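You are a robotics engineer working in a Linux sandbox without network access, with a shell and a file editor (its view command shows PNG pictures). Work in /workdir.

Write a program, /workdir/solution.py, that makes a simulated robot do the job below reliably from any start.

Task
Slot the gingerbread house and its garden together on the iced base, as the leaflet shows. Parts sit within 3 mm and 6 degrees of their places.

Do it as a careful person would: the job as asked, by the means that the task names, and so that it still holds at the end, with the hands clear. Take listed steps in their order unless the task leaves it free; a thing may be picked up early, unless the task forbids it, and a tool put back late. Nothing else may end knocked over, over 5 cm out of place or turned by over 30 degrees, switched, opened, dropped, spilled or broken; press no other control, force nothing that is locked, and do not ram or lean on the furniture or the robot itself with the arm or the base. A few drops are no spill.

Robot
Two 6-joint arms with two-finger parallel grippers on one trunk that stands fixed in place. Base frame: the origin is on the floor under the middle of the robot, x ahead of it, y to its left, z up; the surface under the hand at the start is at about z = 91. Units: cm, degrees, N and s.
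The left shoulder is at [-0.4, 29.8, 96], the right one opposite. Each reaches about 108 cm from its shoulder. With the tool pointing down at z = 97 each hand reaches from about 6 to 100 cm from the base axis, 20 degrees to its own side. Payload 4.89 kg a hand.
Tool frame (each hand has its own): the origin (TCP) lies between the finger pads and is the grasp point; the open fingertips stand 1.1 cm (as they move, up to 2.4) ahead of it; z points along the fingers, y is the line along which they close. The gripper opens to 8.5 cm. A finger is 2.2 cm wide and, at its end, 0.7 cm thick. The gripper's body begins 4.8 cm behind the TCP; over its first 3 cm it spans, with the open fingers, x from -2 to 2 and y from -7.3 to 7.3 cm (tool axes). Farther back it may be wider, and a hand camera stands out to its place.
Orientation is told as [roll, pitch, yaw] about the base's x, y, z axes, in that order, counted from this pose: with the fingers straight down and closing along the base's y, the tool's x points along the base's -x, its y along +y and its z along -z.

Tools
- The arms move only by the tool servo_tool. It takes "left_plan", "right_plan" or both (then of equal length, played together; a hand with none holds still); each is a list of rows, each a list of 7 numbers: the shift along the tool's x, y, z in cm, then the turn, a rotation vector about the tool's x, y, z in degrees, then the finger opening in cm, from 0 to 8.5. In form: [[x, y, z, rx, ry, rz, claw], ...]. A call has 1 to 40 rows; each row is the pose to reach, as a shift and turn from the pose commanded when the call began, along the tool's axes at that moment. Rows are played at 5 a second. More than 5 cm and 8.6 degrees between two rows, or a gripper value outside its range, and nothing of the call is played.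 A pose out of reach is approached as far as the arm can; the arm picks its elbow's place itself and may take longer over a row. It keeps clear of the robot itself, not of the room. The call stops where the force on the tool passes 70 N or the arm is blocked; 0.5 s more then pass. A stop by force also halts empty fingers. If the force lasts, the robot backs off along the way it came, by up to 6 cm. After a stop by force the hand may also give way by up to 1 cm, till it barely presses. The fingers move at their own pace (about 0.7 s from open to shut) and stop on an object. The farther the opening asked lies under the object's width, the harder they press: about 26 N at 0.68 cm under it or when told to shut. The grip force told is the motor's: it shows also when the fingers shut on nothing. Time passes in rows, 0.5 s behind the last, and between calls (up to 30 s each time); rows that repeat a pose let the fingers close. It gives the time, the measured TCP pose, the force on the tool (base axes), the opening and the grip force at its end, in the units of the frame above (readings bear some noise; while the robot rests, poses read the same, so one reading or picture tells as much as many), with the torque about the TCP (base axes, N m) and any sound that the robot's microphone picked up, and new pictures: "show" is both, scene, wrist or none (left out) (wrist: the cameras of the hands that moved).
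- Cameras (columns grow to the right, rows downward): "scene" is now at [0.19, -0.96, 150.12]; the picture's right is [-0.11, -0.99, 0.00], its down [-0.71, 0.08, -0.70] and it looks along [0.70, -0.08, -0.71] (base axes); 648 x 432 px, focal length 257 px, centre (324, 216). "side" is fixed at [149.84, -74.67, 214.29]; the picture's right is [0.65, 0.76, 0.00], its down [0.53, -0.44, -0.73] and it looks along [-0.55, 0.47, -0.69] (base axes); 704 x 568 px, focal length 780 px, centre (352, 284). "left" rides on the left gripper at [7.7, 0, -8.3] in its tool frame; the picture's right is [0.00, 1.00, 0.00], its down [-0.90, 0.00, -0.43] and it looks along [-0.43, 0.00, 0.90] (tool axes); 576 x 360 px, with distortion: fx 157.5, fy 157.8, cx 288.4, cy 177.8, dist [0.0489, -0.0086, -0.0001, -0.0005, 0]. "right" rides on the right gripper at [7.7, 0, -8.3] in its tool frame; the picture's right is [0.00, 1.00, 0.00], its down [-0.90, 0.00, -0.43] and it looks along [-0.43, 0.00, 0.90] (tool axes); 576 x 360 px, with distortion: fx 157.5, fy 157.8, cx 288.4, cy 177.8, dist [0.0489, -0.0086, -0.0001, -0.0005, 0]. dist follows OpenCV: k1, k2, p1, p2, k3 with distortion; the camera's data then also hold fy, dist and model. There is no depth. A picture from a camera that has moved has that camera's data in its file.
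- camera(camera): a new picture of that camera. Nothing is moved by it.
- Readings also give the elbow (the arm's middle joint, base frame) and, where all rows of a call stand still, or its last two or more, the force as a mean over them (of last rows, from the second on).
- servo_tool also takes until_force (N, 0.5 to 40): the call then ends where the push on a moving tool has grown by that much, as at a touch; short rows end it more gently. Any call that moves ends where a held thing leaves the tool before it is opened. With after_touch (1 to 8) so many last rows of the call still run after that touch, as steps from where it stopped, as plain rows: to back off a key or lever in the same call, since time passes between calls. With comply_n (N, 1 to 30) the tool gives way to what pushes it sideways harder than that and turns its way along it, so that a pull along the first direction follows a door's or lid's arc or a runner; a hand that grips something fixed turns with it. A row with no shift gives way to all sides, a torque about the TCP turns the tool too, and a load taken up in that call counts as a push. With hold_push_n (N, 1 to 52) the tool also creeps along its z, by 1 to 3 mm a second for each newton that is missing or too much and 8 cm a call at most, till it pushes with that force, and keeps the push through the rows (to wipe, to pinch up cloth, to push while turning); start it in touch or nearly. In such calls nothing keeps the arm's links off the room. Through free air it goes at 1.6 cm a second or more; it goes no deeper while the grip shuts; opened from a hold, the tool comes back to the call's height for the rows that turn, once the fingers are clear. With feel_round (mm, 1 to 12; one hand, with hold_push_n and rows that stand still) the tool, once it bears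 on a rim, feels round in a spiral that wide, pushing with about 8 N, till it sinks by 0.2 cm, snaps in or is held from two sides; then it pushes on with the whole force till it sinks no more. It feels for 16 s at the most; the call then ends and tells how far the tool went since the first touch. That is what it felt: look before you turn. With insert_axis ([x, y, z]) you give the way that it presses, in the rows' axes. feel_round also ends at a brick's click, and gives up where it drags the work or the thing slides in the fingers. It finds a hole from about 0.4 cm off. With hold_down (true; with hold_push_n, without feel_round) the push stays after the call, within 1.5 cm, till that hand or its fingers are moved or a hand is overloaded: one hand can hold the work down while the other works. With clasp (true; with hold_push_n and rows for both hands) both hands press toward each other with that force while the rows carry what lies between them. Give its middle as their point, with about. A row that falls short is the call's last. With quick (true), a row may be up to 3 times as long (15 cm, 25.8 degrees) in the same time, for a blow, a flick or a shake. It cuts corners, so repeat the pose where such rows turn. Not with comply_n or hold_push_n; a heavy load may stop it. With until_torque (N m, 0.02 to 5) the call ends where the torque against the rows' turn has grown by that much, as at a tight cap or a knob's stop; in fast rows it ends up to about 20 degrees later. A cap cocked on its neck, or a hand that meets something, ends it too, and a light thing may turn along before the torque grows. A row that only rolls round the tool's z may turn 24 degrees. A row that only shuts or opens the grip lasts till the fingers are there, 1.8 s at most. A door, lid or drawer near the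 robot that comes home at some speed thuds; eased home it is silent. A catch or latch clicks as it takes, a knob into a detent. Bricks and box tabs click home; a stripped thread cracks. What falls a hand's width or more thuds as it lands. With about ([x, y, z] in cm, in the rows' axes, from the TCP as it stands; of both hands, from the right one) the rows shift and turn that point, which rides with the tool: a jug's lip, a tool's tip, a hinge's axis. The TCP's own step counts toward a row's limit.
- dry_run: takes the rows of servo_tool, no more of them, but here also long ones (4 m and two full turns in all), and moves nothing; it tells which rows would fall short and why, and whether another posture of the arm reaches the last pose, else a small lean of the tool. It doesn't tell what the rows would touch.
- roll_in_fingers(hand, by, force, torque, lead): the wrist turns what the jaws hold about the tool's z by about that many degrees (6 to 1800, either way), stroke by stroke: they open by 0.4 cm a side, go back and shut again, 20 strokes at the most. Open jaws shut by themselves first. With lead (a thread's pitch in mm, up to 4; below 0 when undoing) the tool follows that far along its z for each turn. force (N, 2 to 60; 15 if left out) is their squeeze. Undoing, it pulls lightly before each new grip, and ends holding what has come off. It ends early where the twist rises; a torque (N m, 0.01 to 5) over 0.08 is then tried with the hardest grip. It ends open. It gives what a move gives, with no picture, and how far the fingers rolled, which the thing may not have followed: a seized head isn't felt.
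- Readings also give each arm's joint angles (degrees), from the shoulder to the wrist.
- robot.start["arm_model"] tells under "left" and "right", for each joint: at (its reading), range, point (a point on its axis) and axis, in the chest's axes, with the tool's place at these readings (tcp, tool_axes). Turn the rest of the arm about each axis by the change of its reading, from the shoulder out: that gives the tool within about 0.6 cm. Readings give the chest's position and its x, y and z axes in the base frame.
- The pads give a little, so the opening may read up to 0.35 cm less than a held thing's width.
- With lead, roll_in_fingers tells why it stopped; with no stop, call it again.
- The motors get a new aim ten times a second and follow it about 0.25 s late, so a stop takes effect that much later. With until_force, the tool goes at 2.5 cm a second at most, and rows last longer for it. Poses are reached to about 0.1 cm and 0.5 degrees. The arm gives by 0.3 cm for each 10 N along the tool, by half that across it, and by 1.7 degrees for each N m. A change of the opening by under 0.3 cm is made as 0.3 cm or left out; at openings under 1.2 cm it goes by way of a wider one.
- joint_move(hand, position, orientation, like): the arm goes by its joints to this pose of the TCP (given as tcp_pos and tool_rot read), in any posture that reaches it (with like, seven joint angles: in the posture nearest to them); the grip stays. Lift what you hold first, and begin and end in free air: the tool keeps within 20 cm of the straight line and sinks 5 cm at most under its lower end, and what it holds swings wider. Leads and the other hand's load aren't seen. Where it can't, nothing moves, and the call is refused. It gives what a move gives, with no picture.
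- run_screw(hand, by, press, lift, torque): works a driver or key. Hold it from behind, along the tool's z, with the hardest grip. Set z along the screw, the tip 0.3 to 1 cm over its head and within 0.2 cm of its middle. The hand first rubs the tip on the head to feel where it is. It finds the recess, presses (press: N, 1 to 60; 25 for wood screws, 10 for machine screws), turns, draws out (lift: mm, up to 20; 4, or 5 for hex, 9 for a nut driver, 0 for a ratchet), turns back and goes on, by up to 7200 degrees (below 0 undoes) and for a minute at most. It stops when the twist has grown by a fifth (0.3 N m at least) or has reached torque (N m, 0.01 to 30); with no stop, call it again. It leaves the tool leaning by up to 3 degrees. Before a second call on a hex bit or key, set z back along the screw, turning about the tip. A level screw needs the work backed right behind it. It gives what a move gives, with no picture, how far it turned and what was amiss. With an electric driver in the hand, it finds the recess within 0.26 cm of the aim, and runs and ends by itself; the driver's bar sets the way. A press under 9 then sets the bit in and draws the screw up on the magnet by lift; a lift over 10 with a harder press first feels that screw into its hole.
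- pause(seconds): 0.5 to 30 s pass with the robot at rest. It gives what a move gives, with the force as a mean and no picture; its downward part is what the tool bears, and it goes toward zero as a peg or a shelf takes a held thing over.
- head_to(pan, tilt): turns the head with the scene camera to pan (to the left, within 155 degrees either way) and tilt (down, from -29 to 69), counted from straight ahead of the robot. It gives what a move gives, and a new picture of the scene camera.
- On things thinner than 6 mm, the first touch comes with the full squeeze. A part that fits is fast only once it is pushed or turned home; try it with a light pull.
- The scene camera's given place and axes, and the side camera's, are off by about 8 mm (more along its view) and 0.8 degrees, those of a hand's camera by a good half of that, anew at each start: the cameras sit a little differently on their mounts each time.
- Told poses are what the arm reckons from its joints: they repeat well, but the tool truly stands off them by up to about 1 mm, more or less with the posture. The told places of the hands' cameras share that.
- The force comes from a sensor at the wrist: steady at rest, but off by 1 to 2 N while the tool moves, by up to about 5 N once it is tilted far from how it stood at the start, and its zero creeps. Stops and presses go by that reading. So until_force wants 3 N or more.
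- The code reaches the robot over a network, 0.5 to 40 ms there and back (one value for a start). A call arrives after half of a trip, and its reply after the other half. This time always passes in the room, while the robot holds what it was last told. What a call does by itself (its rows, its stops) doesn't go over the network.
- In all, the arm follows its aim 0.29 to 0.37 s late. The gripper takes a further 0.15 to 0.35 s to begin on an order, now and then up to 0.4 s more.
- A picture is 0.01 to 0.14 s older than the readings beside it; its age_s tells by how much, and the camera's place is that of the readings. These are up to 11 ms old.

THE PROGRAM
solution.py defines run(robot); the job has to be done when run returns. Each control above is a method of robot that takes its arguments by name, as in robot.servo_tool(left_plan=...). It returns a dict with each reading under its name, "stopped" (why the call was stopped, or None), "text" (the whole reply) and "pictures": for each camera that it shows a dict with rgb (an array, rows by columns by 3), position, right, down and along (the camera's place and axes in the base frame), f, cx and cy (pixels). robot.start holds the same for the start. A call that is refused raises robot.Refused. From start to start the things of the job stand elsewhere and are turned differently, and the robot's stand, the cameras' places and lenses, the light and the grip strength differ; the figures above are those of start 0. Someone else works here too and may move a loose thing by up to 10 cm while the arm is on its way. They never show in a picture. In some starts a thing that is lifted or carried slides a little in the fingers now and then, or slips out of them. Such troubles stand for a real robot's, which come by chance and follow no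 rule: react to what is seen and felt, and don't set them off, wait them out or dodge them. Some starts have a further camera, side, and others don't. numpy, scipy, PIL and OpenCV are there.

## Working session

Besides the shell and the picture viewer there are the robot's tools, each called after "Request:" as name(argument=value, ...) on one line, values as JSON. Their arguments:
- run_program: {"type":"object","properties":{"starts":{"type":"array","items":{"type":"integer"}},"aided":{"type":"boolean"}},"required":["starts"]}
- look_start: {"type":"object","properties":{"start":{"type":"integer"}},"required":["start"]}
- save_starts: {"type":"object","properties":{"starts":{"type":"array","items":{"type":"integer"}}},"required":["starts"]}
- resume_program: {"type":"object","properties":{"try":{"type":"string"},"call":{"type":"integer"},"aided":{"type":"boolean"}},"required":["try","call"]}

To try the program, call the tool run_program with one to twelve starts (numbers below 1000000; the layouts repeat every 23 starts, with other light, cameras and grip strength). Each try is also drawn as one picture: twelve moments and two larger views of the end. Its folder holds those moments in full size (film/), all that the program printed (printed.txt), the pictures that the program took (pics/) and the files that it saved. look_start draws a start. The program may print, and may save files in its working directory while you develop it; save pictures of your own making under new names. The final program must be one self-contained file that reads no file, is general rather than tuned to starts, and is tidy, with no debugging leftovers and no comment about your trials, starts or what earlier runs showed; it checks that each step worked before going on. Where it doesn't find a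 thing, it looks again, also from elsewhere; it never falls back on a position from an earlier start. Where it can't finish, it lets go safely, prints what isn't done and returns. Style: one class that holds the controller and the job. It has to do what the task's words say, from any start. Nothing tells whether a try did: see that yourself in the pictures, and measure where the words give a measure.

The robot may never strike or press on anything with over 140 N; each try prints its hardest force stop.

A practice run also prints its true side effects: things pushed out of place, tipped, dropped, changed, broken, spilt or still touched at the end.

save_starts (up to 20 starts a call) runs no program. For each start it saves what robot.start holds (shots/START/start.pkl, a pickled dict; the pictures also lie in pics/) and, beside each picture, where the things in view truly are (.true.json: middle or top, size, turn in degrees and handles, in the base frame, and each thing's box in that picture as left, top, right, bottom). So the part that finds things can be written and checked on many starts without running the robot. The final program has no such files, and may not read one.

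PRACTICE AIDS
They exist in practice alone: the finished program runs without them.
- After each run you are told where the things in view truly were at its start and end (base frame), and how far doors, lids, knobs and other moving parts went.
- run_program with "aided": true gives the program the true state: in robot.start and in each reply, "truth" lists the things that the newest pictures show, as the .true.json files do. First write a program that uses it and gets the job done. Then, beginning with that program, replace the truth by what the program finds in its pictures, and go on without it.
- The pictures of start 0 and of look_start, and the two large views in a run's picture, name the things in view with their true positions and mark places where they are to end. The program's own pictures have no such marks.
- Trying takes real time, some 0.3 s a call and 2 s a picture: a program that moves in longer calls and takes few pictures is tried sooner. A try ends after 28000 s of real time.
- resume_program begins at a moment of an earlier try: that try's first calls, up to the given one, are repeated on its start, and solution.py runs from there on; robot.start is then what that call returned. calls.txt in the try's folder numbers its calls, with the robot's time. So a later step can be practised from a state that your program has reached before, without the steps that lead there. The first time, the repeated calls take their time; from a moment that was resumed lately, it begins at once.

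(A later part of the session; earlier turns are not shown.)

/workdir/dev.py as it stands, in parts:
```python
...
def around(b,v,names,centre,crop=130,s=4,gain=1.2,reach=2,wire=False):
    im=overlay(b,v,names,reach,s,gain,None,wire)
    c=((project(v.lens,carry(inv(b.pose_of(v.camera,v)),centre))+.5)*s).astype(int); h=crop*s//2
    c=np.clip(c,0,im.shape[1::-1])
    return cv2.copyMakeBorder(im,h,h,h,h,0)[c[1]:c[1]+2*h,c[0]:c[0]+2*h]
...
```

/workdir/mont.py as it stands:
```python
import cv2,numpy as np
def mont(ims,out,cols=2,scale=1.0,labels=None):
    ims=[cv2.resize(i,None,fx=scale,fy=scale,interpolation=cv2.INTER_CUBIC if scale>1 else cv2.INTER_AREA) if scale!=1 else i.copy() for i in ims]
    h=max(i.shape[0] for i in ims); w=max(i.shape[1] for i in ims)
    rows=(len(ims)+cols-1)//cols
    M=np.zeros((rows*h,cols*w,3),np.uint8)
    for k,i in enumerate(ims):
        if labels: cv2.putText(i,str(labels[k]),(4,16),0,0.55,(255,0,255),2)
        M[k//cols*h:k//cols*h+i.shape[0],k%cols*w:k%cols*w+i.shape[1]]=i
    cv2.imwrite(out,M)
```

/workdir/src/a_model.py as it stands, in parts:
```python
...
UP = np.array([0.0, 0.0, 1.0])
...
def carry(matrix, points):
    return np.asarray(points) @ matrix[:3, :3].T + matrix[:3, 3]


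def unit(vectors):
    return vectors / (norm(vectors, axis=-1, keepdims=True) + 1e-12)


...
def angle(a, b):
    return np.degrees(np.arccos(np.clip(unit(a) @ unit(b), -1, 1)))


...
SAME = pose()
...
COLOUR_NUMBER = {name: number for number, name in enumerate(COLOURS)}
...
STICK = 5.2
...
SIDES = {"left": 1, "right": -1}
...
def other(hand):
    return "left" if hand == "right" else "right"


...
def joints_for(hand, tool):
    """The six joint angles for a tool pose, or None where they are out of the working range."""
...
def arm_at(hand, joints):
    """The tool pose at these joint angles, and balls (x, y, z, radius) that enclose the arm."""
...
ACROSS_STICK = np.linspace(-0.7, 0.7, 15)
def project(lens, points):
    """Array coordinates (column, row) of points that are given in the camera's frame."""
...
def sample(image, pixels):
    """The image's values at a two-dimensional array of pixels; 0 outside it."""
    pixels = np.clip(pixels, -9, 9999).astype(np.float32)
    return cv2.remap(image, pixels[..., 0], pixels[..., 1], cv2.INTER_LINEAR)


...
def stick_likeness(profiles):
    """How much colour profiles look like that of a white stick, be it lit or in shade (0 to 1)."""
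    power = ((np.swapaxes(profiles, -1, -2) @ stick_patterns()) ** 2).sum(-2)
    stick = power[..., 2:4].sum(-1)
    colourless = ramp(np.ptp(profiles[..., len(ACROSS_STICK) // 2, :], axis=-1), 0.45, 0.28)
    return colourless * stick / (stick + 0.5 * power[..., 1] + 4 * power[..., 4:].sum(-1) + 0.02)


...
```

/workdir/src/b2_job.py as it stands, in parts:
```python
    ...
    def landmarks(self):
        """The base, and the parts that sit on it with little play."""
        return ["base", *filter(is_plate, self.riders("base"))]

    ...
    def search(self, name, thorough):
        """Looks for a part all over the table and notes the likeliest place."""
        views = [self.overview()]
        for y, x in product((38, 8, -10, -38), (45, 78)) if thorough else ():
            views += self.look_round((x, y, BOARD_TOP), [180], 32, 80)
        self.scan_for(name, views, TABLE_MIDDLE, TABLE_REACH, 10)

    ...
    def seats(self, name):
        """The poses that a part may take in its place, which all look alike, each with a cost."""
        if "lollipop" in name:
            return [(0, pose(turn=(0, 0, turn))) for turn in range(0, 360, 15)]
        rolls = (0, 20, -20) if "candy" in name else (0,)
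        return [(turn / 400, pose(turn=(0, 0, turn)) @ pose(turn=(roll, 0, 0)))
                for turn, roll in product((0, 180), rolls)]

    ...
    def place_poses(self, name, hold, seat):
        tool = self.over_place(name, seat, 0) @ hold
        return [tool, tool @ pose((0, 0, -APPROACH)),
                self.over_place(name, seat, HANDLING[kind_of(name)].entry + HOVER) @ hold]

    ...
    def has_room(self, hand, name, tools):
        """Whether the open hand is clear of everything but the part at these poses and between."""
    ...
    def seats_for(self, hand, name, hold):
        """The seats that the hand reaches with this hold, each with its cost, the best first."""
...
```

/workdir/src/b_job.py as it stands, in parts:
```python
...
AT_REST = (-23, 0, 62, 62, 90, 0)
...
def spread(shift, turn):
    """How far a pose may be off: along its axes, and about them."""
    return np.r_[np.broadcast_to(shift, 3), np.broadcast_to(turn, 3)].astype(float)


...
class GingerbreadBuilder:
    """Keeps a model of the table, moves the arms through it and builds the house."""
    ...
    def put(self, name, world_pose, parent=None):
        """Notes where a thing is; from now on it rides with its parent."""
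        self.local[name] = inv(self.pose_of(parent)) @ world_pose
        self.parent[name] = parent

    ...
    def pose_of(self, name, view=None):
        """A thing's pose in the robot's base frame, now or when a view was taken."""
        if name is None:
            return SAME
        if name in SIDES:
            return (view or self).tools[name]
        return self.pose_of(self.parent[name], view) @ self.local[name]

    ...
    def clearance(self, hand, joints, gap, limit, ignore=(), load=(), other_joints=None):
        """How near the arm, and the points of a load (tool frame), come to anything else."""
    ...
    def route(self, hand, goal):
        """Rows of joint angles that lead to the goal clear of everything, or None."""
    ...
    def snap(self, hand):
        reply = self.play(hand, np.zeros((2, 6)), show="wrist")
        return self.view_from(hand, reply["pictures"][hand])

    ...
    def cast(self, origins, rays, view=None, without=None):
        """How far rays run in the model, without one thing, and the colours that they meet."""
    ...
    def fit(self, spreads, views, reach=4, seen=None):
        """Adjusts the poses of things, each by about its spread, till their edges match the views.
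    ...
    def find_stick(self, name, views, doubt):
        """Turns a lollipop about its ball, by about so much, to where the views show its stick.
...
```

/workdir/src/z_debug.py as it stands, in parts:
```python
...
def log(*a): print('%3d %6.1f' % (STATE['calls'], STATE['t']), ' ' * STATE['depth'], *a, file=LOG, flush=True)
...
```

View /workdir/pics/a.png

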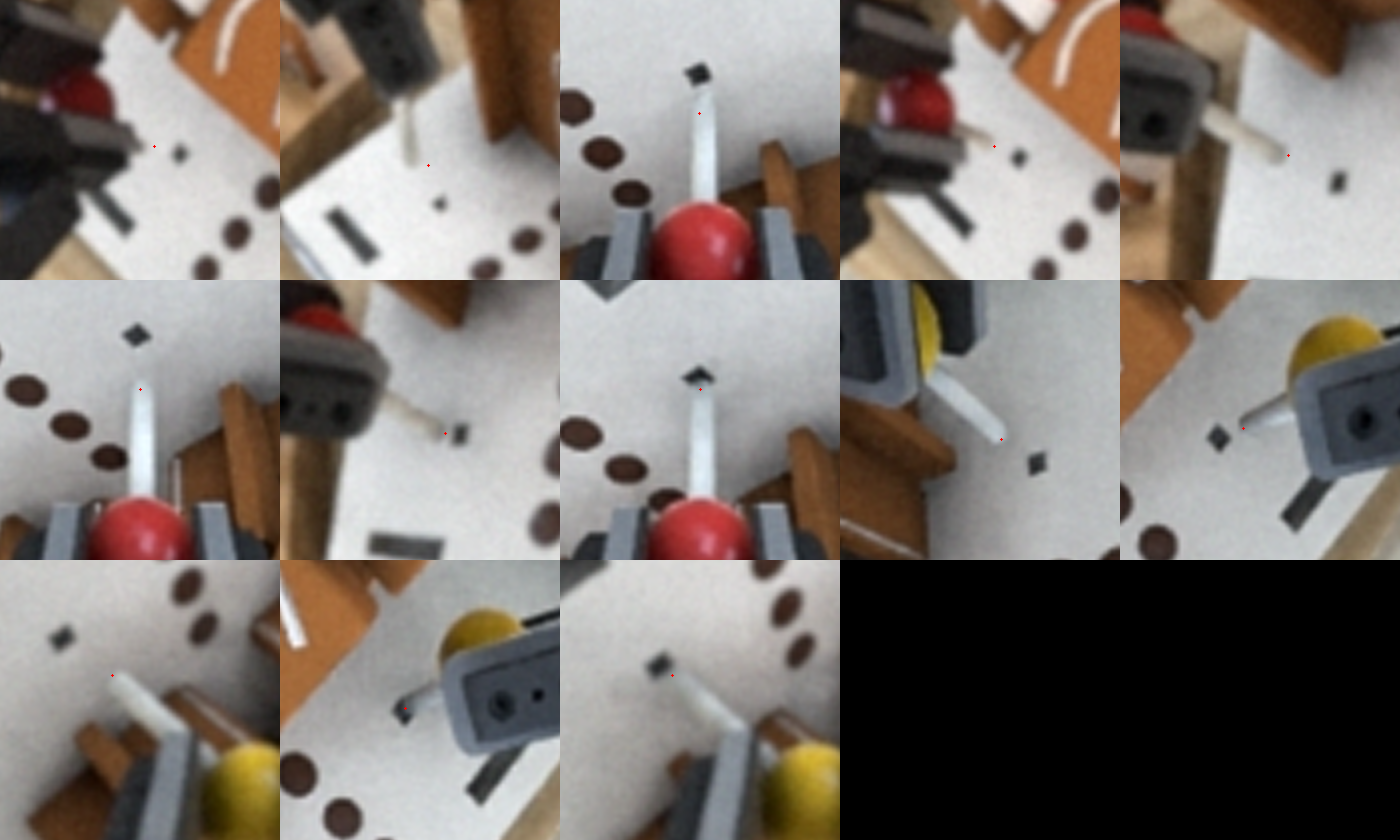

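```bash
cd /workdir && cat > t24.py <<'E'
from dev import *
import dev,os,re
def cases():
    for run in ('025_start8','024_start8','024_start20','024_start3','024_start14','017_start12','019_start3','020_start14','023_start3','021_start8','022_start8'):
        if not os.path.exists(f'runs/{run}/snaps.pkl'): continue
        L=[l for l in open(f'runs/{run}/log.txt') if 'lollipop' in l]; groups=[]
        for l in L:
            if ' pick ' in l: groups.append([[],False])
            m=re.search(r'measure_held#(\d+)',l)
            if m and groups: groups[-1][0].append(int(m.group(1)))
            if ' place ' in l and 'True' in l: groups[-1][1]=True
        for ids,ok in groups:
            if ids: yield run,ids,ok
if __name__=='__main__':
    for c in cases(): print(c)
E
python3 t24.py; grep -n "lollipop" runs/024_start20/log.txt | cut -c1-170 | head -60
```

```text
('025_start8', [5, 7, 9, 11, 13, 15, 18, 20, 22, 24, 26], True)
('025_start8', [46, 48], True)
('024_start8', [102, 104, 106, 108, 110, 112, 114, 116, 118, 120, 122, 124, 126, 128], False)
('024_start8', [132, 134, 136], False)
('024_start8', [140, 142, 144, 146], True)
('024_start8', [157, 159], True)
('024_start20', [104, 106], False)
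('024_start20', [112, 114, 116, 118, 120, 122, 124, 126, 128, 130, 132, 134, 136, 138], False)
('024_start20', [142, 144, 146, 148, 150, 152, 154, 156, 158, 160, 162, 164, 166, 168], False)
('024_start20', [172, 174], False)
('024_start20', [178, 180, 182], True)
('024_start3', [106, 108], True)
('024_start3', [114, 116], True)
('024_start14', [106, 108, 110], True)
('024_start14', [116, 118], True)
('017_start12', [100, 102], True)
('017_start12', [110, 112], True)
16: 60  193.4  scan#12 red lollipop 0.61 mid [ 75.21 -17.79  90.5 ] yaw 0.0 tilt 0.0 
17: 66  212.0   scan#13 red lollipop 0.79 mid [ 69.61 -15.39  94.  ] yaw 0.0 tilt 0.0 
18: 66  212.0   find_stick red lollipop 0.079 mid [ 69.39 -15.28  94.11] yaw -0.0 tilt 2.2 
19: 66  212.0  recognise#14 red lollipop True mid [ 69.47 -15.25  94.11] yaw -1.6 tilt 0.8 [0.98, 0.72, 0.81] 
20: 72  231.1   scan#15 red lollipop 0.81 mid [ 69.47 -15.24  94.  ] yaw 0.0 tilt 0.0 
21: 72  231.1   find_stick red lollipop 0.053 mid [ 68.52 -14.51  94.5 ] yaw 6.1 tilt 36.4 
22: 72  231.1  recognise#16 red lollipop True mid [ 68.81 -14.31  94.45] yaw -1.1 tilt 34.0 [1.0, 0.58, 0.47] 
23: 74  237.7  scan#17 yellow lollipop 0.16 mid [ 80.81 -17.39  90.  ] yaw 0.0 tilt 0.0 
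24: 80  256.5   scan#18 yellow lollipop 0.77 mid [ 79.61 -15.79  90.  ] yaw 0.0 tilt 0.0 
25: 80  256.5   find_stick yellow lollipop 0.250 mid [ 78.42 -14.5   92.51] yaw 50.6 tilt 104.3 
26: 80  256.5  recognise#19 yellow lollipop True mid [ 78.41 -14.49  92.41] yaw 46.6 tilt 100.4 [0.85, 0.86, 0.78] 
27: 86  273.2   scan#20 yellow lollipop 0.77 mid [ 79.61 -16.09  90.  ] yaw 0.0 tilt 0.0 
28: 86  273.2   find_stick yellow lollipop 0.250 mid [ 78.42 -14.5   92.59] yaw 50.6 tilt 104.3 
29: 86  273.2  recognise#21 yellow lollipop True mid [ 78.4  -14.48  92.44] yaw 46.5 tilt 100.6 [0.98, 0.72, 0.91] 
196:526 1781.7    scan#101 red lollipop 0.84 mid [ 69.62 -15.1   94.  ] yaw 0.0 tilt 0.0 
197:526 1781.7    find_stick red lollipop 0.067 mid [ 69.34 -14.08  94.46] yaw 1.5 tilt 35.5 
198:526 1781.7   recognise#102 red lollipop True mid [ 69.32 -14.23  94.36] yaw 3.3 tilt 29.9 [1.0, 0.76, 0.6] 
200:533 1813.1   pick right red lollipop True gap 2.24 grip 9.9 lean 0 joints [ 12.  27.  76. 103.  90.  57.] F [ 1.14  0.62 -1.82] 
204:540 1835.4    measure_held#104 right red lollipop False slip [ 0. -0.  0.  0.  0. -0.] [0.12, 0.0, 0.03] (5s)
206:545 1850.8    measure_held#106 right red lollipop False slip [ 0. -0.  0.  0.  0. -0.] [0.0, 0.05, 0.0] (5s)
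207:545 1850.8   place right red lollipop False lean 32 joints [ 44.  14. 106. 150.  81. -58.] (12s)
208:548 1867.2    let_go right red lollipop mid [41.7  16.17 99.22] yaw 150.3 tilt 4.1 
209:548 1867.2   set_down right red lollipop mid [41.7  16.17 99.22] yaw 150.3 tilt 4.1 
210:555 1893.0    scan#107 red lollipop 0.76 mid [48.91  3.37 90.  ] yaw 0.0 tilt 0.0 
211:555 1893.0    find_stick red lollipop 0.129 mid [47.85  5.29 91.98] yaw 29.6 tilt 87.3 
212:555 1893.0   recognise#108 red lollipop True mid [47.87  5.29 91.81] yaw 27.6 tilt 82.0 [0.87, 0.93, 0.89] 
213:561 1909.8    scan#109 red lollipop 0.80 mid [49.07  3.7  90.5 ] yaw 0.0 tilt 0.0 
214:561 1909.8    find_stick red lollipop 0.104 mid [47.79  5.25 91.91] yaw 28.1 tilt 83.2 
215:561 1909.8   recognise#110 red lollipop True mid [47.83  5.28 91.87] yaw 26.5 tilt 81.2 [0.58, 0.84, 0.95] 
217:569 1948.4   pick left red lollipop True gap 2.20 grip 6.1 lean 15 joints [ 33.  21.  90.  99. 100. 139.] F [-0.33  0.62 -0.16] 
219:577 1978.2    measure_held#112 left red lollipop True slip [-0.25 -0.    0.06  0.17  1.4  -3.12] [0.69, 0.71, 0.81] (4s)
221:580 1986.3    measure_held#114 left red lollipop True slip [-0.32  0.01  0.11  0.36  2.56 -4.59] [0.79, 0.88] 
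222:586 1995.5    align left red lollipop foot [-0.01  0.06 -0.14] turn [0.17 0.14 0.17] F [-2.39 -0.07  0.1 ] 
225:589 2000.9    lower left red lollipop height 0.99 F [-2.31  0.25  1.35] grip 4.9 
227:593 2006.1    measure_held#116 left red lollipop True slip [-0.29  0.02  0.12  0.16  2.47 -6.88] [0.56, 0.91] 
228:599 2015.1    align left red lollipop foot [ 0.01 -0.03  0.03] turn [-0.07  0.23 -0.14] F [-1.91 -0.18  0.12] 
231:602 2021.0    lower left red lollipop height 0.91 F [-2.55 -0.13  1.35] grip 5.0 
233:606 2026.4    measure_held#118 left red lollipop True slip [-0.26  0.02  0.1   0.15  2.28 -6.53] [0.65, 0.97] 
234:612 2035.5    align left red lollipop foot [-0.05 -0.05 -0.18] turn [-0.16  0.49 -0.17] F [-1.99 -0.29 -0.11] 
237:615 2041.1    lower left red lollipop height 0.94 F [-2.28 -0.64  0.86] grip 5.1 
239:619 2046.5    measure_held#120 left red lollipop True slip [-0.23  0.02  0.09 -0.07  1.59 -7.33] [0.72, 0.91] 
240:625 2055.5    align left red lollipop foot [ 0.02 -0.01 -0.03] turn [ 0.21 -0.36 -0.36] F [-2.14 -0.2  -0.1 ] 
243:629 2062.4    lower left red lollipop height 0.92 F [-2.24 -0.64  1.23] grip 4.9 
245:633 2067.8    measure_held#122 left red lollipop True slip [-0.24  0.02  0.1   0.02  1.43 -7.63] [0.89, 0.97] 
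246:639 2076.9    align left red lollipop foot [-0.02  0.04 -0.02] turn [ 1.07  0.46 -0.12] F [-1.93 -0.48 -0.19] 
249:642 2083.0    lower left red lollipop height 0.88 F [-2.12 -0.42  0.  ] grip 4.9 
251:646 2088.4    measure_held#124 left red lollipop True slip [-0.22  0.03  0.05 -0.13  2.38 -8.86] [0.89, 0.94] 
252:652 2097.5    align left red lollipop foot [ 0.07 -0.02  0.03] turn [-0.3  -0.48 -0.04] F [-2.   -0.36 -0.05] 
255:656 2104.4    lower left red lollipop height 0.90 F [-2.02 -0.51  0.49] grip 4.5 
257:660 2110.1    measure_held#126 left red lollipop True slip [-0.14  0.02  0.01 -0.39  0.42 -8.18] [0.82, 0.94] 
258:661 2113.1    align left red lollipop foot [ 0.02 -0.01  0.  ] turn [ 0.24  0.1  -0.47] F [-2.22 -0.24 -0.17] 
261:664 2119.1    lower left red lollipop height 0.92 F [-2.06 -0.32  1.33] grip 5.3 
263:668 2124.5    measure_held#128 left red lollipop True slip [ -0.15   0.02   0.01  -0.21   1.08 -11.32] [0.81, 0.94] 
264:669 2127.8    align left red lollipop foot [ 0.01 -0.01 -0.01] turn [-0.47  0.14 -0.64] F [-2.22 -0.2  -0.36] 
267:672 2133.5    lower left red lollipop height 0.87 F [-2.39 -0.42 -0.02] grip 5.6 
269:676 2138.9    measure_held#130 left red lollipop True slip [ -0.16   0.03   0.     0.02   1.82 -11.61] [0.86, 0.97] 
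270:682 2147.9    align left red lollipop foot [-0.06 -0.03 -0.13] turn [-0.09 -0.22 -0.05] F [-1.65 -0.36 -0.35] 
273:686 2154.7    lower left red lollipop height 0.79 F [-1.92 -0.82  0.57] grip 4.9 
275:690 2160.3    measure_held#132 left red lollipop True slip [ -0.06   0.03  -0.07  -0.08   1.4  -10.39] [0.7, 0.91] 
276:696 2169.4    align left red lollipop foot [0.02 0.01 0.07] turn [ 0.08 -0.35 -0.16] F [-1.9  -0.33 -0.56] 
```

```bash
cd /workdir && cat > t25.py <<'E'
from t24 import *
import sys
def stick_scores(self, name, view, ways):
    camera = self.pose_of(view.camera, view)
    to_camera = inv(camera) @ self.pose_of(name, view)
    seen = carry(to_camera, -ways[:, None] * np.linspace(1.5, STICK - 0.2, 15)[:, None])
    aside = unit(np.cross(seen, to_camera[:3, 3]))
    pixels = project(view.lens, seen[..., None, :] + ACROSS_STICK[:, None] * aside[..., None, :])
    profiles = np.log(sample(view.image, pixels.reshape(len(ways), -1, 2)) / self.tints[view.camera] + 6)
    likeness = stick_likeness(profiles.reshape(len(ways), 5, 3, -1, 3).mean(2))
    middles = seen[:, 1::3].reshape(-1, 3); A=aside[:,1::3].reshape(-1,3)
    R=[self.cast(camera[:3, 3], unit(middles+k*A) @ camera[:3, :3].T, view, name) for k in (-0.7,0,0.7)]
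    runs=np.array([r[0] for r in R]); col=np.array([r[1] for r in R])
    plain=np.isin(col[1],[COLOUR_NUMBER[c] for c in ('white','table','wood')])&(col[0]==col[1])&(col[2]==col[1])
    shows = ((runs.min(0) > norm(middles, axis=1) - 0.2) & plain
             & (norm(np.cross(unit(middles), to_camera[:3, 3]), axis=1) > 1.4))
    return (likeness * shows.reshape(-1, 5)).mean(1)
GingerbreadBuilder.stick_scores=stick_scores
doubt=float(sys.argv[1])
for run,ids,ok in cases():
    if ids[0]==104: continue
    b,V,S=snap(run,ids[-1]); hand,n=S['args']; ref=b.local[n].copy(); print(run,ok)
    for i in ids[:3]+ids[6:8]:
        b,V,S=snap(run,i); b.put('mast',SAME)
        b.local[n][:3,:3]=ref[:3,:3]
        b.fit({n:spread((.15,.05,.15),.01),'base':spread(.1,.2),other(hand)+' camera':spread(.08,.15)},V,4,[n,*b.landmarks()])
        ball=carry(inv(ref),b.local[n][:3,3])
        sc=b.find_stick(n,V,doubt)
        print('  ',i,np.array([b.stick_scores(n,v,UP[None])[0] for v in V]).round(1),'ball',ball[:2],'tip',carry(inv(ref)@b.local[n],(0,0,-STICK))[:2])
E
time python3 t25.py 3
```

```text
025_start8 True
   5 [0.  0.5 0.7] ball [0.06 0.04] tip [0.15 0.07]
   7 [0.7 0.5] ball [0.01 0.02] tip [0.12 0.03]
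   9 [0.7 0.5] ball [0.02 0.03] tip [0.12 0.03]
   18 [0.3 0.3 0.5] ball [0.05 0.01] tip [0.1 0.1]
   20 [0.6 0.6] ball [-0.02 -0.03] tip [-0.04 -0.04]
025_start8 True
   46 [0.6 0.5 0.3] ball [0.02 0.02] tip [-0.05 -0.04]
   48 [0.4 0.3] ball [0.01 0.03] tip [-0.03 -0.11]
024_start8 False
   102 [0.6 0.6 0.2] ball [-0.17  0.02] tip [0.1  1.21]
   104 [0.6 0. ] ball [-0.02  0.02] tip [-0.4   0.35]
   106 [0.6 0. ] ball [-0.02  0.01] tip [-0.38  0.34]
   114 [0.6 0. ] ball [ 0.11 -0.05] tip [-0.42  0.62]
   116 [0.6 0. ] ball [ 0.03 -0.03] tip [-0.47  0.55]
024_start8 False
   132 [0.5 0.  0.2] ball [0.03 0.03] tip [-0.07  0.03]
   134 [0.2 0. ] ball [-0.    0.07] tip [-0.03 -0.08]
   136 [0.2 0. ] ball [-0.    0.07] tip [-0.03 -0.08]
024_start8 True
   140 [0.6 0.3 0.2] ball [-0.19  0.17] tip [ 0.8  -0.32]
   142 [0.5 0.  0.2] ball [-0.18  0.17] tip [0.02 0.29]
   144 [0.2 0. ] ball [-0.19  0.17] tip [-0.09  0.04]
024_start8 True
   157 [0.5 0.5 0. ] ball [ 0.01 -0.07] tip [ 0.05 -0.07]
   159 [0.6 0. ] ball [ 0.01 -0.04] tip [ 0.05 -0.03]
024_start20 False
   112 [0.2 0.4 0. ] ball [0.16 0.05] tip [1.17 0.55]
   114 [0.5 0. ] ball [0.21 0.02] tip [ 0.92 -0.01]
   116 [0. 0.] ball [ 0.21 -0.  ] tip [ 0.21 -0.  ]
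   124 [0.4 0. ] ball [0.15 0.01] tip [0.75 0.35]
   126 [0.4 0. ] ball [0.12 0.02] tip [0.59 0.25]
024_start20 False
   142 [0.1 0.2 0. ] ball [-0.05  0.01] tip [0.3  0.04]
   144 [0.5 0. ] ball [ 0.01 -0.02] tip [ 0.24 -0.19]
   146 [0.7 0. ] ball [ 0.03 -0.04] tip [ 0.05 -0.15]
   154 [0.7 0. ] ball [-0.01 -0.03] tip [0.29 0.03]
   156 [0.7 0. ] ball [-0.01 -0.03] tip [ 0.1  -0.21]
024_start20 False
   172 [0.1 0.  0. ] ball [ 0.04 -0.08] tip [ 0.01 -0.04]
   174 [0.1 0.  0. ] ball [ 0.03 -0.13] tip [-0.08 -0.11]
024_start20 True
   178 [0.  0.  0.2] ball [-0.04 -0.09] tip [-0.2   0.04]
   180 [0.  0.2] ball [-0.  0.] tip [-0.1   0.06]
   182 [0.  0.2] ball [-0.02 -0.03] tip [ 0.17 -0.1 ]
024_start3 True
   106 [0.1 0.  0.2] ball [0.03 0.  ] tip [0.11 0.07]
   108 [0.3 0.3] ball [ 0.03 -0.03] tip [-0.03 -0.11]
024_start3 True
   114 [0.4 0.2 0.2] ball [ 0.01 -0.05] tip [ 0.13 -0.1 ]
   116 [0.  0.3] ball [ 0.   -0.04] tip [-0.06 -0.01]
024_start14 True
   106 [0.5 0.  0. ] ball [-0.04 -0.01] tip [-0.18  0.17]
   108 [0.2 0. ] ball [-0.02 -0.  ] tip [-0.02  0.09]
   110 [0.2 0. ] ball [-0.03 -0.  ] tip [-0.06  0.15]
024_start14 True
   116 [0.2 0.3 0. ] ball [-0.02  0.03] tip [-0.37  0.41]
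   118 [0.2 0. ] ball [-0.02  0.04] tip [-0.06  0.02]
017_start12 True
   100 [0.2 0.5 0. ] ball [-0. -0.] tip [-0.05 -0.07]
   102 [0.5 0. ] ball [ 0.02 -0.04] tip [ 0.1 -0.1]
017_start12 True
   110 [0.4 0.1 0. ] ball [ 0.01 -0.03] tip [-0.1  -0.07]
   112 [0.4 0. ] ball [-0.02 -0.03] tip [-0.05  0.  ]
real	1m12.959s
user	1m31.618s
sys	0m2.197s
```

```bash
cd /workdir && cat > solution.py <<'E'
import numpy as np, cv2
def run(robot):
    rows=[]
    for tilt in (0,40,68):
        rows.append(np.hstack([cv2.resize(robot.head_to(pan=p,tilt=tilt)['pictures']['scene']['rgb'][:,:,::-1],None,fx=.4,fy=.4,interpolation=cv2.INTER_AREA) for p in (80,0,-80)]))
    cv2.imwrite('around.png',np.vstack(rows))
E
```

```text
(no output)
```

Request:
run_program(starts=[0,8,14,20])

```text
start 0: the program ran to its end; ended at 20 s after 9 calls; force stops 0; side effects: none; picture: runs/026_start0/film.png
truly, at the start (base frame, cm): iced base middle [52.3, 0.2, 93.4], turned 46.0 degrees; window gable middle [75.8, 28.3, 99.1], turned -86.0 degrees; door gable middle [71.3, 28.0, 99.1], turned -86.0 degrees; gingerbread wall middle [66.8, 27.7, 95.5], turned -86.0 degrees; gingerbread roof middle [46.6, 26.1, 93.5], turned -97.0 degrees; gingerbread wall middle [62.3, 27.4, 95.5], turned -86.0 degrees; gingerbread roof middle [52.2, -37.9, 93.5], turned -70.0 degrees; candy stick middle [62.4, -27.7, 93.6], turned 4.0 degrees; lower tree half middle [75.4, -21.8, 96.9], turned -86.0 degrees; lower tree half middle [76.1, -31.8, 96.9], turned -86.0 degrees; pointed tree half middle [79.6, -21.6, 97.4], turned -86.0 degrees; pointed tree half middle [80.3, -31.6, 97.4], turned -86.0 degrees; gingerbread fence middle [71.2, -22.1, 94.8], turned -86.0 degrees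; gingerbread fence middle [71.9, -32.1, 94.8], turned -86.0 degrees; red lollipop middle [81.2, 6.3, 94.2], turned 178.0 degrees; yellow lollipop middle [48.7, -25.5, 92.5], turned 42.0 degrees
truly, at the end (base frame, cm): iced base middle [52.3, 0.2, 93.4], turned 46.0 degrees; window gable middle [75.8, 28.3, 99.1], turned -86.0 degrees; door gable middle [71.3, 28.0, 99.1], turned -86.0 degrees; gingerbread wall middle [66.8, 27.7, 95.5], turned -86.0 degrees; gingerbread roof middle [46.6, 26.1, 93.5], turned -97.0 degrees; gingerbread wall middle [62.3, 27.4, 95.5], turned -86.0 degrees; gingerbread roof middle [52.2, -37.9, 93.5], turned -70.0 degrees; candy stick middle [62.4, -27.7, 93.6], turned 4.0 degrees; lower tree half middle [75.4, -21.8, 96.9], turned -86.0 degrees; lower tree half middle [76.1, -31.8, 96.9], turned -86.0 degrees; pointed tree half middle [79.6, -21.6, 97.4], turned -86.0 degrees; pointed tree half middle [80.3, -31.6, 97.4], turned -86.0 degrees; gingerbread fence middle [71.2, -22.1, 94.8], turned -86.0 degrees; gingerbread fence middle [71.9, -32.1, 94.8], turned -86.0 degrees; red lollipop middle [81.2, 6.3, 94.2], turned 178.0 degrees; yellow lollipop middle [48.7, -25.5, 92.5], turned 42.0 degrees

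start 8: the program ran to its end; ended at 20 s after 9 calls; force stops 0; side effects: none; picture: runs/026_start8/film.png
truly, at the start (base frame, cm): iced base middle [64.7, 15.5, 93.4], turned 87.0 degrees; window gable middle [73.2, 43.6, 99.1], turned -85.0 degrees; door gable middle [68.7, 43.2, 99.1], turned -85.0 degrees; gingerbread wall middle [64.2, 42.8, 95.5], turned -85.0 degrees; gingerbread roof middle [52.9, 40.3, 93.5], turned 7.0 degrees; gingerbread wall middle [59.7, 42.5, 95.5], turned -85.0 degrees; gingerbread roof middle [42.1, -3.6, 93.0], turned -154.0 degrees; candy stick middle [60.8, -12.6, 93.6], turned 5.0 degrees; lower tree half middle [73.8, -6.6, 96.9], turned -85.0 degrees; lower tree half middle [74.6, -16.5, 96.9], turned -85.0 degrees; pointed tree half middle [77.9, -6.2, 97.4], turned -85.0 degrees; pointed tree half middle [78.7, -16.2, 97.4], turned -85.0 degrees; gingerbread fence middle [69.6, -6.9, 94.8], turned -85.0 degrees; gingerbread fence middle [70.4, -16.9, 94.8], turned -85.0 degrees; red lollipop middle [78.5, -24.5, 94.2], turned 119.0 degrees; yellow lollipop middle [48.1, 9.6, 93.0], turned 32.0 degrees
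truly, at the end (base frame, cm): iced base middle [64.7, 15.5, 93.4], turned 87.0 degrees; window gable middle [73.2, 43.6, 99.1], turned -85.0 degrees; door gable middle [68.7, 43.2, 99.1], turned -85.0 degrees; gingerbread wall middle [64.2, 42.8, 95.5], turned -85.0 degrees; gingerbread roof middle [52.9, 40.3, 93.5], turned 7.0 degrees; gingerbread wall middle [59.7, 42.5, 95.5], turned -85.0 degrees; gingerbread roof middle [42.1, -3.6, 93.0], turned -154.0 degrees; candy stick middle [60.8, -12.6, 93.6], turned 5.0 degrees; lower tree half middle [73.8, -6.6, 96.9], turned -85.0 degrees; lower tree half middle [74.6, -16.5, 96.9], turned -85.0 degrees; pointed tree half middle [77.9, -6.2, 97.4], turned -85.0 degrees; pointed tree half middle [78.7, -16.2, 97.4], turned -85.0 degrees; gingerbread fence middle [69.6, -6.9, 94.8], turned -85.0 degrees; gingerbread fence middle [70.4, -16.9, 94.8], turned -85.0 degrees; red lollipop middle [78.5, -24.5, 94.2], turned 119.0 degrees; yellow lollipop middle [48.1, 9.6, 93.0], turned 32.0 degrees

start 14: the program ran to its end; ended at 19 s after 9 calls; force stops 0; side effects: none; picture: runs/026_start14/film.png
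truly, at the start (base frame, cm): iced base middle [43.4, -0.6, 93.4], turned 119.0 degrees; window gable middle [73.3, 26.2, 99.1], turned -91.0 degrees; door gable middle [68.8, 26.4, 99.1], turned -91.0 degrees; gingerbread wall middle [64.3, 26.5, 95.5], turned -91.0 degrees; gingerbread roof middle [39.2, 29.3, 93.1], turned -109.0 degrees; gingerbread wall middle [59.8, 26.6, 95.5], turned -91.0 degrees; gingerbread roof middle [40.7, -30.2, 93.4], turned 105.0 degrees; candy stick middle [55.1, -28.3, 93.6], turned -1.0 degrees; lower tree half middle [68.6, -23.7, 96.9], turned -91.0 degrees; lower tree half middle [68.4, -33.7, 96.9], turned -91.0 degrees; pointed tree half middle [72.8, -23.8, 97.4], turned -91.0 degrees; pointed tree half middle [72.5, -33.7, 97.4], turned -92.0 degrees; gingerbread fence middle [64.4, -23.6, 94.8], turned -91.0 degrees; gingerbread fence middle [64.2, -33.6, 94.8], turned -91.0 degrees; red lollipop middle [75.3, -36.4, 93.8], turned 88.0 degrees; yellow lollipop middle [72.2, -4.9, 93.0], turned 129.0 degrees
truly, at the end (base frame, cm): iced base middle [43.4, -0.6, 93.4], turned 119.0 degrees; window gable middle [73.3, 26.2, 99.1], turned -91.0 degrees; door gable middle [68.8, 26.4, 99.1], turned -91.0 degrees; gingerbread wall middle [64.3, 26.5, 95.5], turned -91.0 degrees; gingerbread roof middle [39.2, 29.3, 93.1], turned -109.0 degrees; gingerbread wall middle [59.8, 26.6, 95.5], turned -91.0 degrees; gingerbread roof middle [40.7, -30.2, 93.4], turned 105.0 degrees; candy stick middle [55.1, -28.3, 93.6], turned -1.0 degrees; lower tree half middle [68.6, -23.7, 96.9], turned -91.0 degrees; lower tree half middle [68.4, -33.7, 96.9], turned -91.0 degrees; pointed tree half middle [72.8, -23.8, 97.4], turned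 -91.0 degrees; pointed tree half middle [72.5, -33.7, 97.4], turned -92.0 degrees; gingerbread fence middle [64.4, -23.6, 94.8], turned -91.0 degrees; gingerbread fence middle [64.2, -33.6, 94.8], turned -91.0 degrees; red lollipop middle [75.3, -36.4, 93.8], turned 88.0 degrees; yellow lollipop middle [72.2, -4.9, 93.0], turned 129.0 degrees

start 20: the program ran to its end; ended at 19 s after 9 calls; force stops 0; side effects: none; picture: runs/026_start20/film.png
truly, at the start (base frame, cm): iced base middle [52.0, 19.3, 93.4], turned -15.0 degrees; window gable middle [81.4, 53.2, 99.1], turned -89.0 degrees; door gable middle [76.9, 53.1, 99.1], turned -89.0 degrees; gingerbread wall middle [72.4, 53.0, 95.5], turned -89.0 degrees; gingerbread roof middle [47.5, 48.7, 93.1], turned 134.0 degrees; gingerbread wall middle [67.9, 52.9, 95.5], turned -89.0 degrees; gingerbread roof middle [48.5, -6.2, 93.1], turned 61.0 degrees; candy stick middle [65.9, -2.2, 93.6], turned 1.0 degrees; lower tree half middle [79.2, 3.1, 96.9], turned -89.0 degrees; lower tree half middle [79.4, -6.9, 96.9], turned -89.0 degrees; pointed tree half middle [83.4, 3.2, 97.4], turned -89.0 degrees; pointed tree half middle [83.6, -6.8, 97.4], turned -89.0 degrees; gingerbread fence middle [75.0, 3.0, 94.8], turned -89.0 degrees; gingerbread fence middle [75.2, -7.0, 94.8], turned -89.0 degrees; red lollipop middle [69.4, -15.3, 94.2], turned 82.0 degrees; yellow lollipop middle [78.4, -14.5, 92.5], turned -112.0 degrees
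truly, at the end (base frame, cm): iced base middle [52.0, 19.3, 93.4], turned -15.0 degrees; window gable middle [81.4, 53.2, 99.1], turned -89.0 degrees; door gable middle [76.9, 53.1, 99.1], turned -89.0 degrees; gingerbread wall middle [72.4, 53.0, 95.5], turned -89.0 degrees; gingerbread roof middle [47.5, 48.7, 93.1], turned 134.0 degrees; gingerbread wall middle [67.9, 52.9, 95.5], turned -89.0 degrees; gingerbread roof middle [48.5, -6.2, 93.1], turned 61.0 degrees; candy stick middle [65.9, -2.2, 93.6], turned 1.0 degrees; lower tree half middle [79.2, 3.1, 96.9], turned -89.0 degrees; lower tree half middle [79.4, -6.9, 96.9], turned -89.0 degrees; pointed tree half middle [83.4, 3.2, 97.4], turned -89.0 degrees; pointed tree half middle [83.6, -6.8, 97.4], turned -89.0 degrees; gingerbread fence middle [75.0, 3.0, 94.8], turned -89.0 degrees; gingerbread fence middle [75.2, -7.0, 94.8], turned -89.0 degrees; red lollipop middle [69.4, -15.3, 94.2], turned 82.0 degrees; yellow lollipop middle [78.4, -14.5, 92.5], turned -112.0 degrees
```

```bash
cd /workdir && python3 -c "
import cv2,numpy as np
I=[cv2.imread(f'runs/026_start{s}/around.png') for s in (0,8,14,20)]
cv2.imwrite('pics/a.png',np.vstack([np.hstack(I[:2]),np.hstack(I[2:])]))"; cat runs/026_start0/calls.txt | head -5; ls runs/026_start0 runs/026_start0/pics | head -30; cat runs/026_start0/pics/*5*scene*.json | head -30
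```

```text
1 2.1 s head_to
2 4.0 s head_to
3 6.0 s head_to
4 8.9 s head_to
5 10.9 s head_to
runs/026_start0:
around.png
calls.txt
film
film.png
pics
printed.txt
solution.py

runs/026_start0/pics:
000_left.json
000_left.png
000_right.json
000_right.png
000_scene.json
000_scene.png
000_side.json
000_side.png
001_scene.json
001_scene.png
002_scene.json
002_scene.png
003_scene.json
003_scene.png
004_scene.json
004_scene.png
005_scene.json
005_scene.png
006_scene.json
006_scene.png
{"position": [0.7, -0.01, 150.95], "right": [-0.0002, -1.0, 0.0], "down": [-0.6435, 0.0001, -0.7654], "along": [0.7654, -0.0001, -0.6435], "f": 256.9, "cx": 324.0, "cy": 216.0, "age_s": 0.039}
```

View /workdir/pics/a.png

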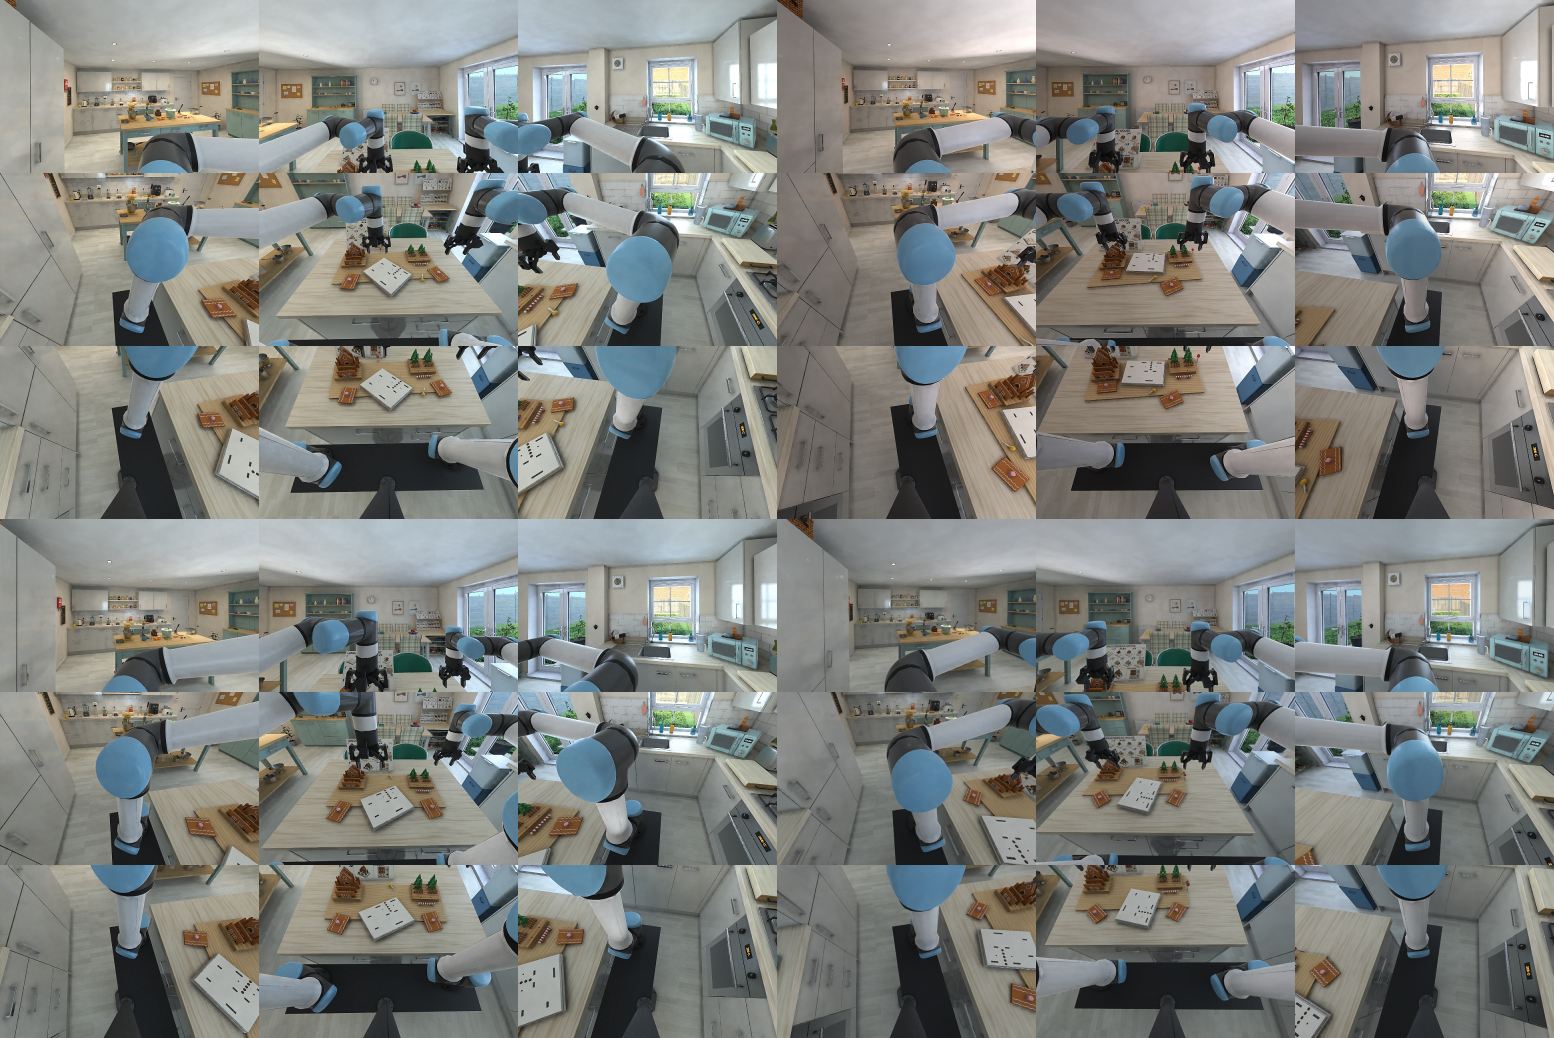

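```bash
cd /workdir && cat > t26.py <<'E'
from dev import *
for i in (32,36,40):
    b,V,S=snap('025_start8',i); n='yellow lollipop'; hand=b.parent[n]; b.openings={h:2 for h in SIDES}
    b.joints[other(hand)]=np.array(AT_REST,float); b.tools[other(hand)]=arm_at(other(hand),AT_REST)[0]
    hold=inv(b.local[n]); seats=b.seats_for(hand,n,hold)
    print(i,hand,len(seats),[(round(c,1),b.has_room(hand,n,b.place_poses(n,hold,s)), b.route(hand,b.place_poses(n,hold,s)[2]) is not None) for c,s in seats])
    for c,s in seats[:3]:
        T=b.place_poses(n,hold,s)[0]; j=joints_for(hand,T); print('   ',j.round(),'lean',angle(T[:3,2],-UP).round(),b.clearance(hand,j,3.6,1,ignore=[n]))
print(b.pose_of('base'))
E
python3 t26.py
```

```text
32 left 0 []
36 right 4 [(np.float64(14.2), False, False), (np.float64(14.3), False, False), (np.float64(14.5), False, False), (np.float64(15.5), False, False)]
    [ 38.  70.  68. 248. 110. 158.] lean 109.0 -7.071717074165505
    [ 43.  76.  55. 244. 128. 150.] lean 109.0 -7.98429762647055
    [ 32.  68.  75. 251.  90. 165.] lean 109.0 -6.612739964544772
40 left 4 [(np.float64(11.1), False, True), (np.float64(11.9), False, False), (np.float64(12.0), False, True), (np.float64(12.4), False, False)]
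    [ 26.  53. 100. 250. 131.  21.] lean 95.0 -7.171278373872028
    [  -9.   55.   55.    9.   24. -166.] lean 95.0 -3.848684997633481
    [ 30.  58.  87. 245. 150.  17.] lean 95.0 -7.169738983898299
[[ 0.05 -1.   -0.   64.74]
 [ 1.    0.05 -0.   15.53]
 [ 0.   -0.    1.   94.59]
 [ 0.    0.    0.    1.  ]]
```

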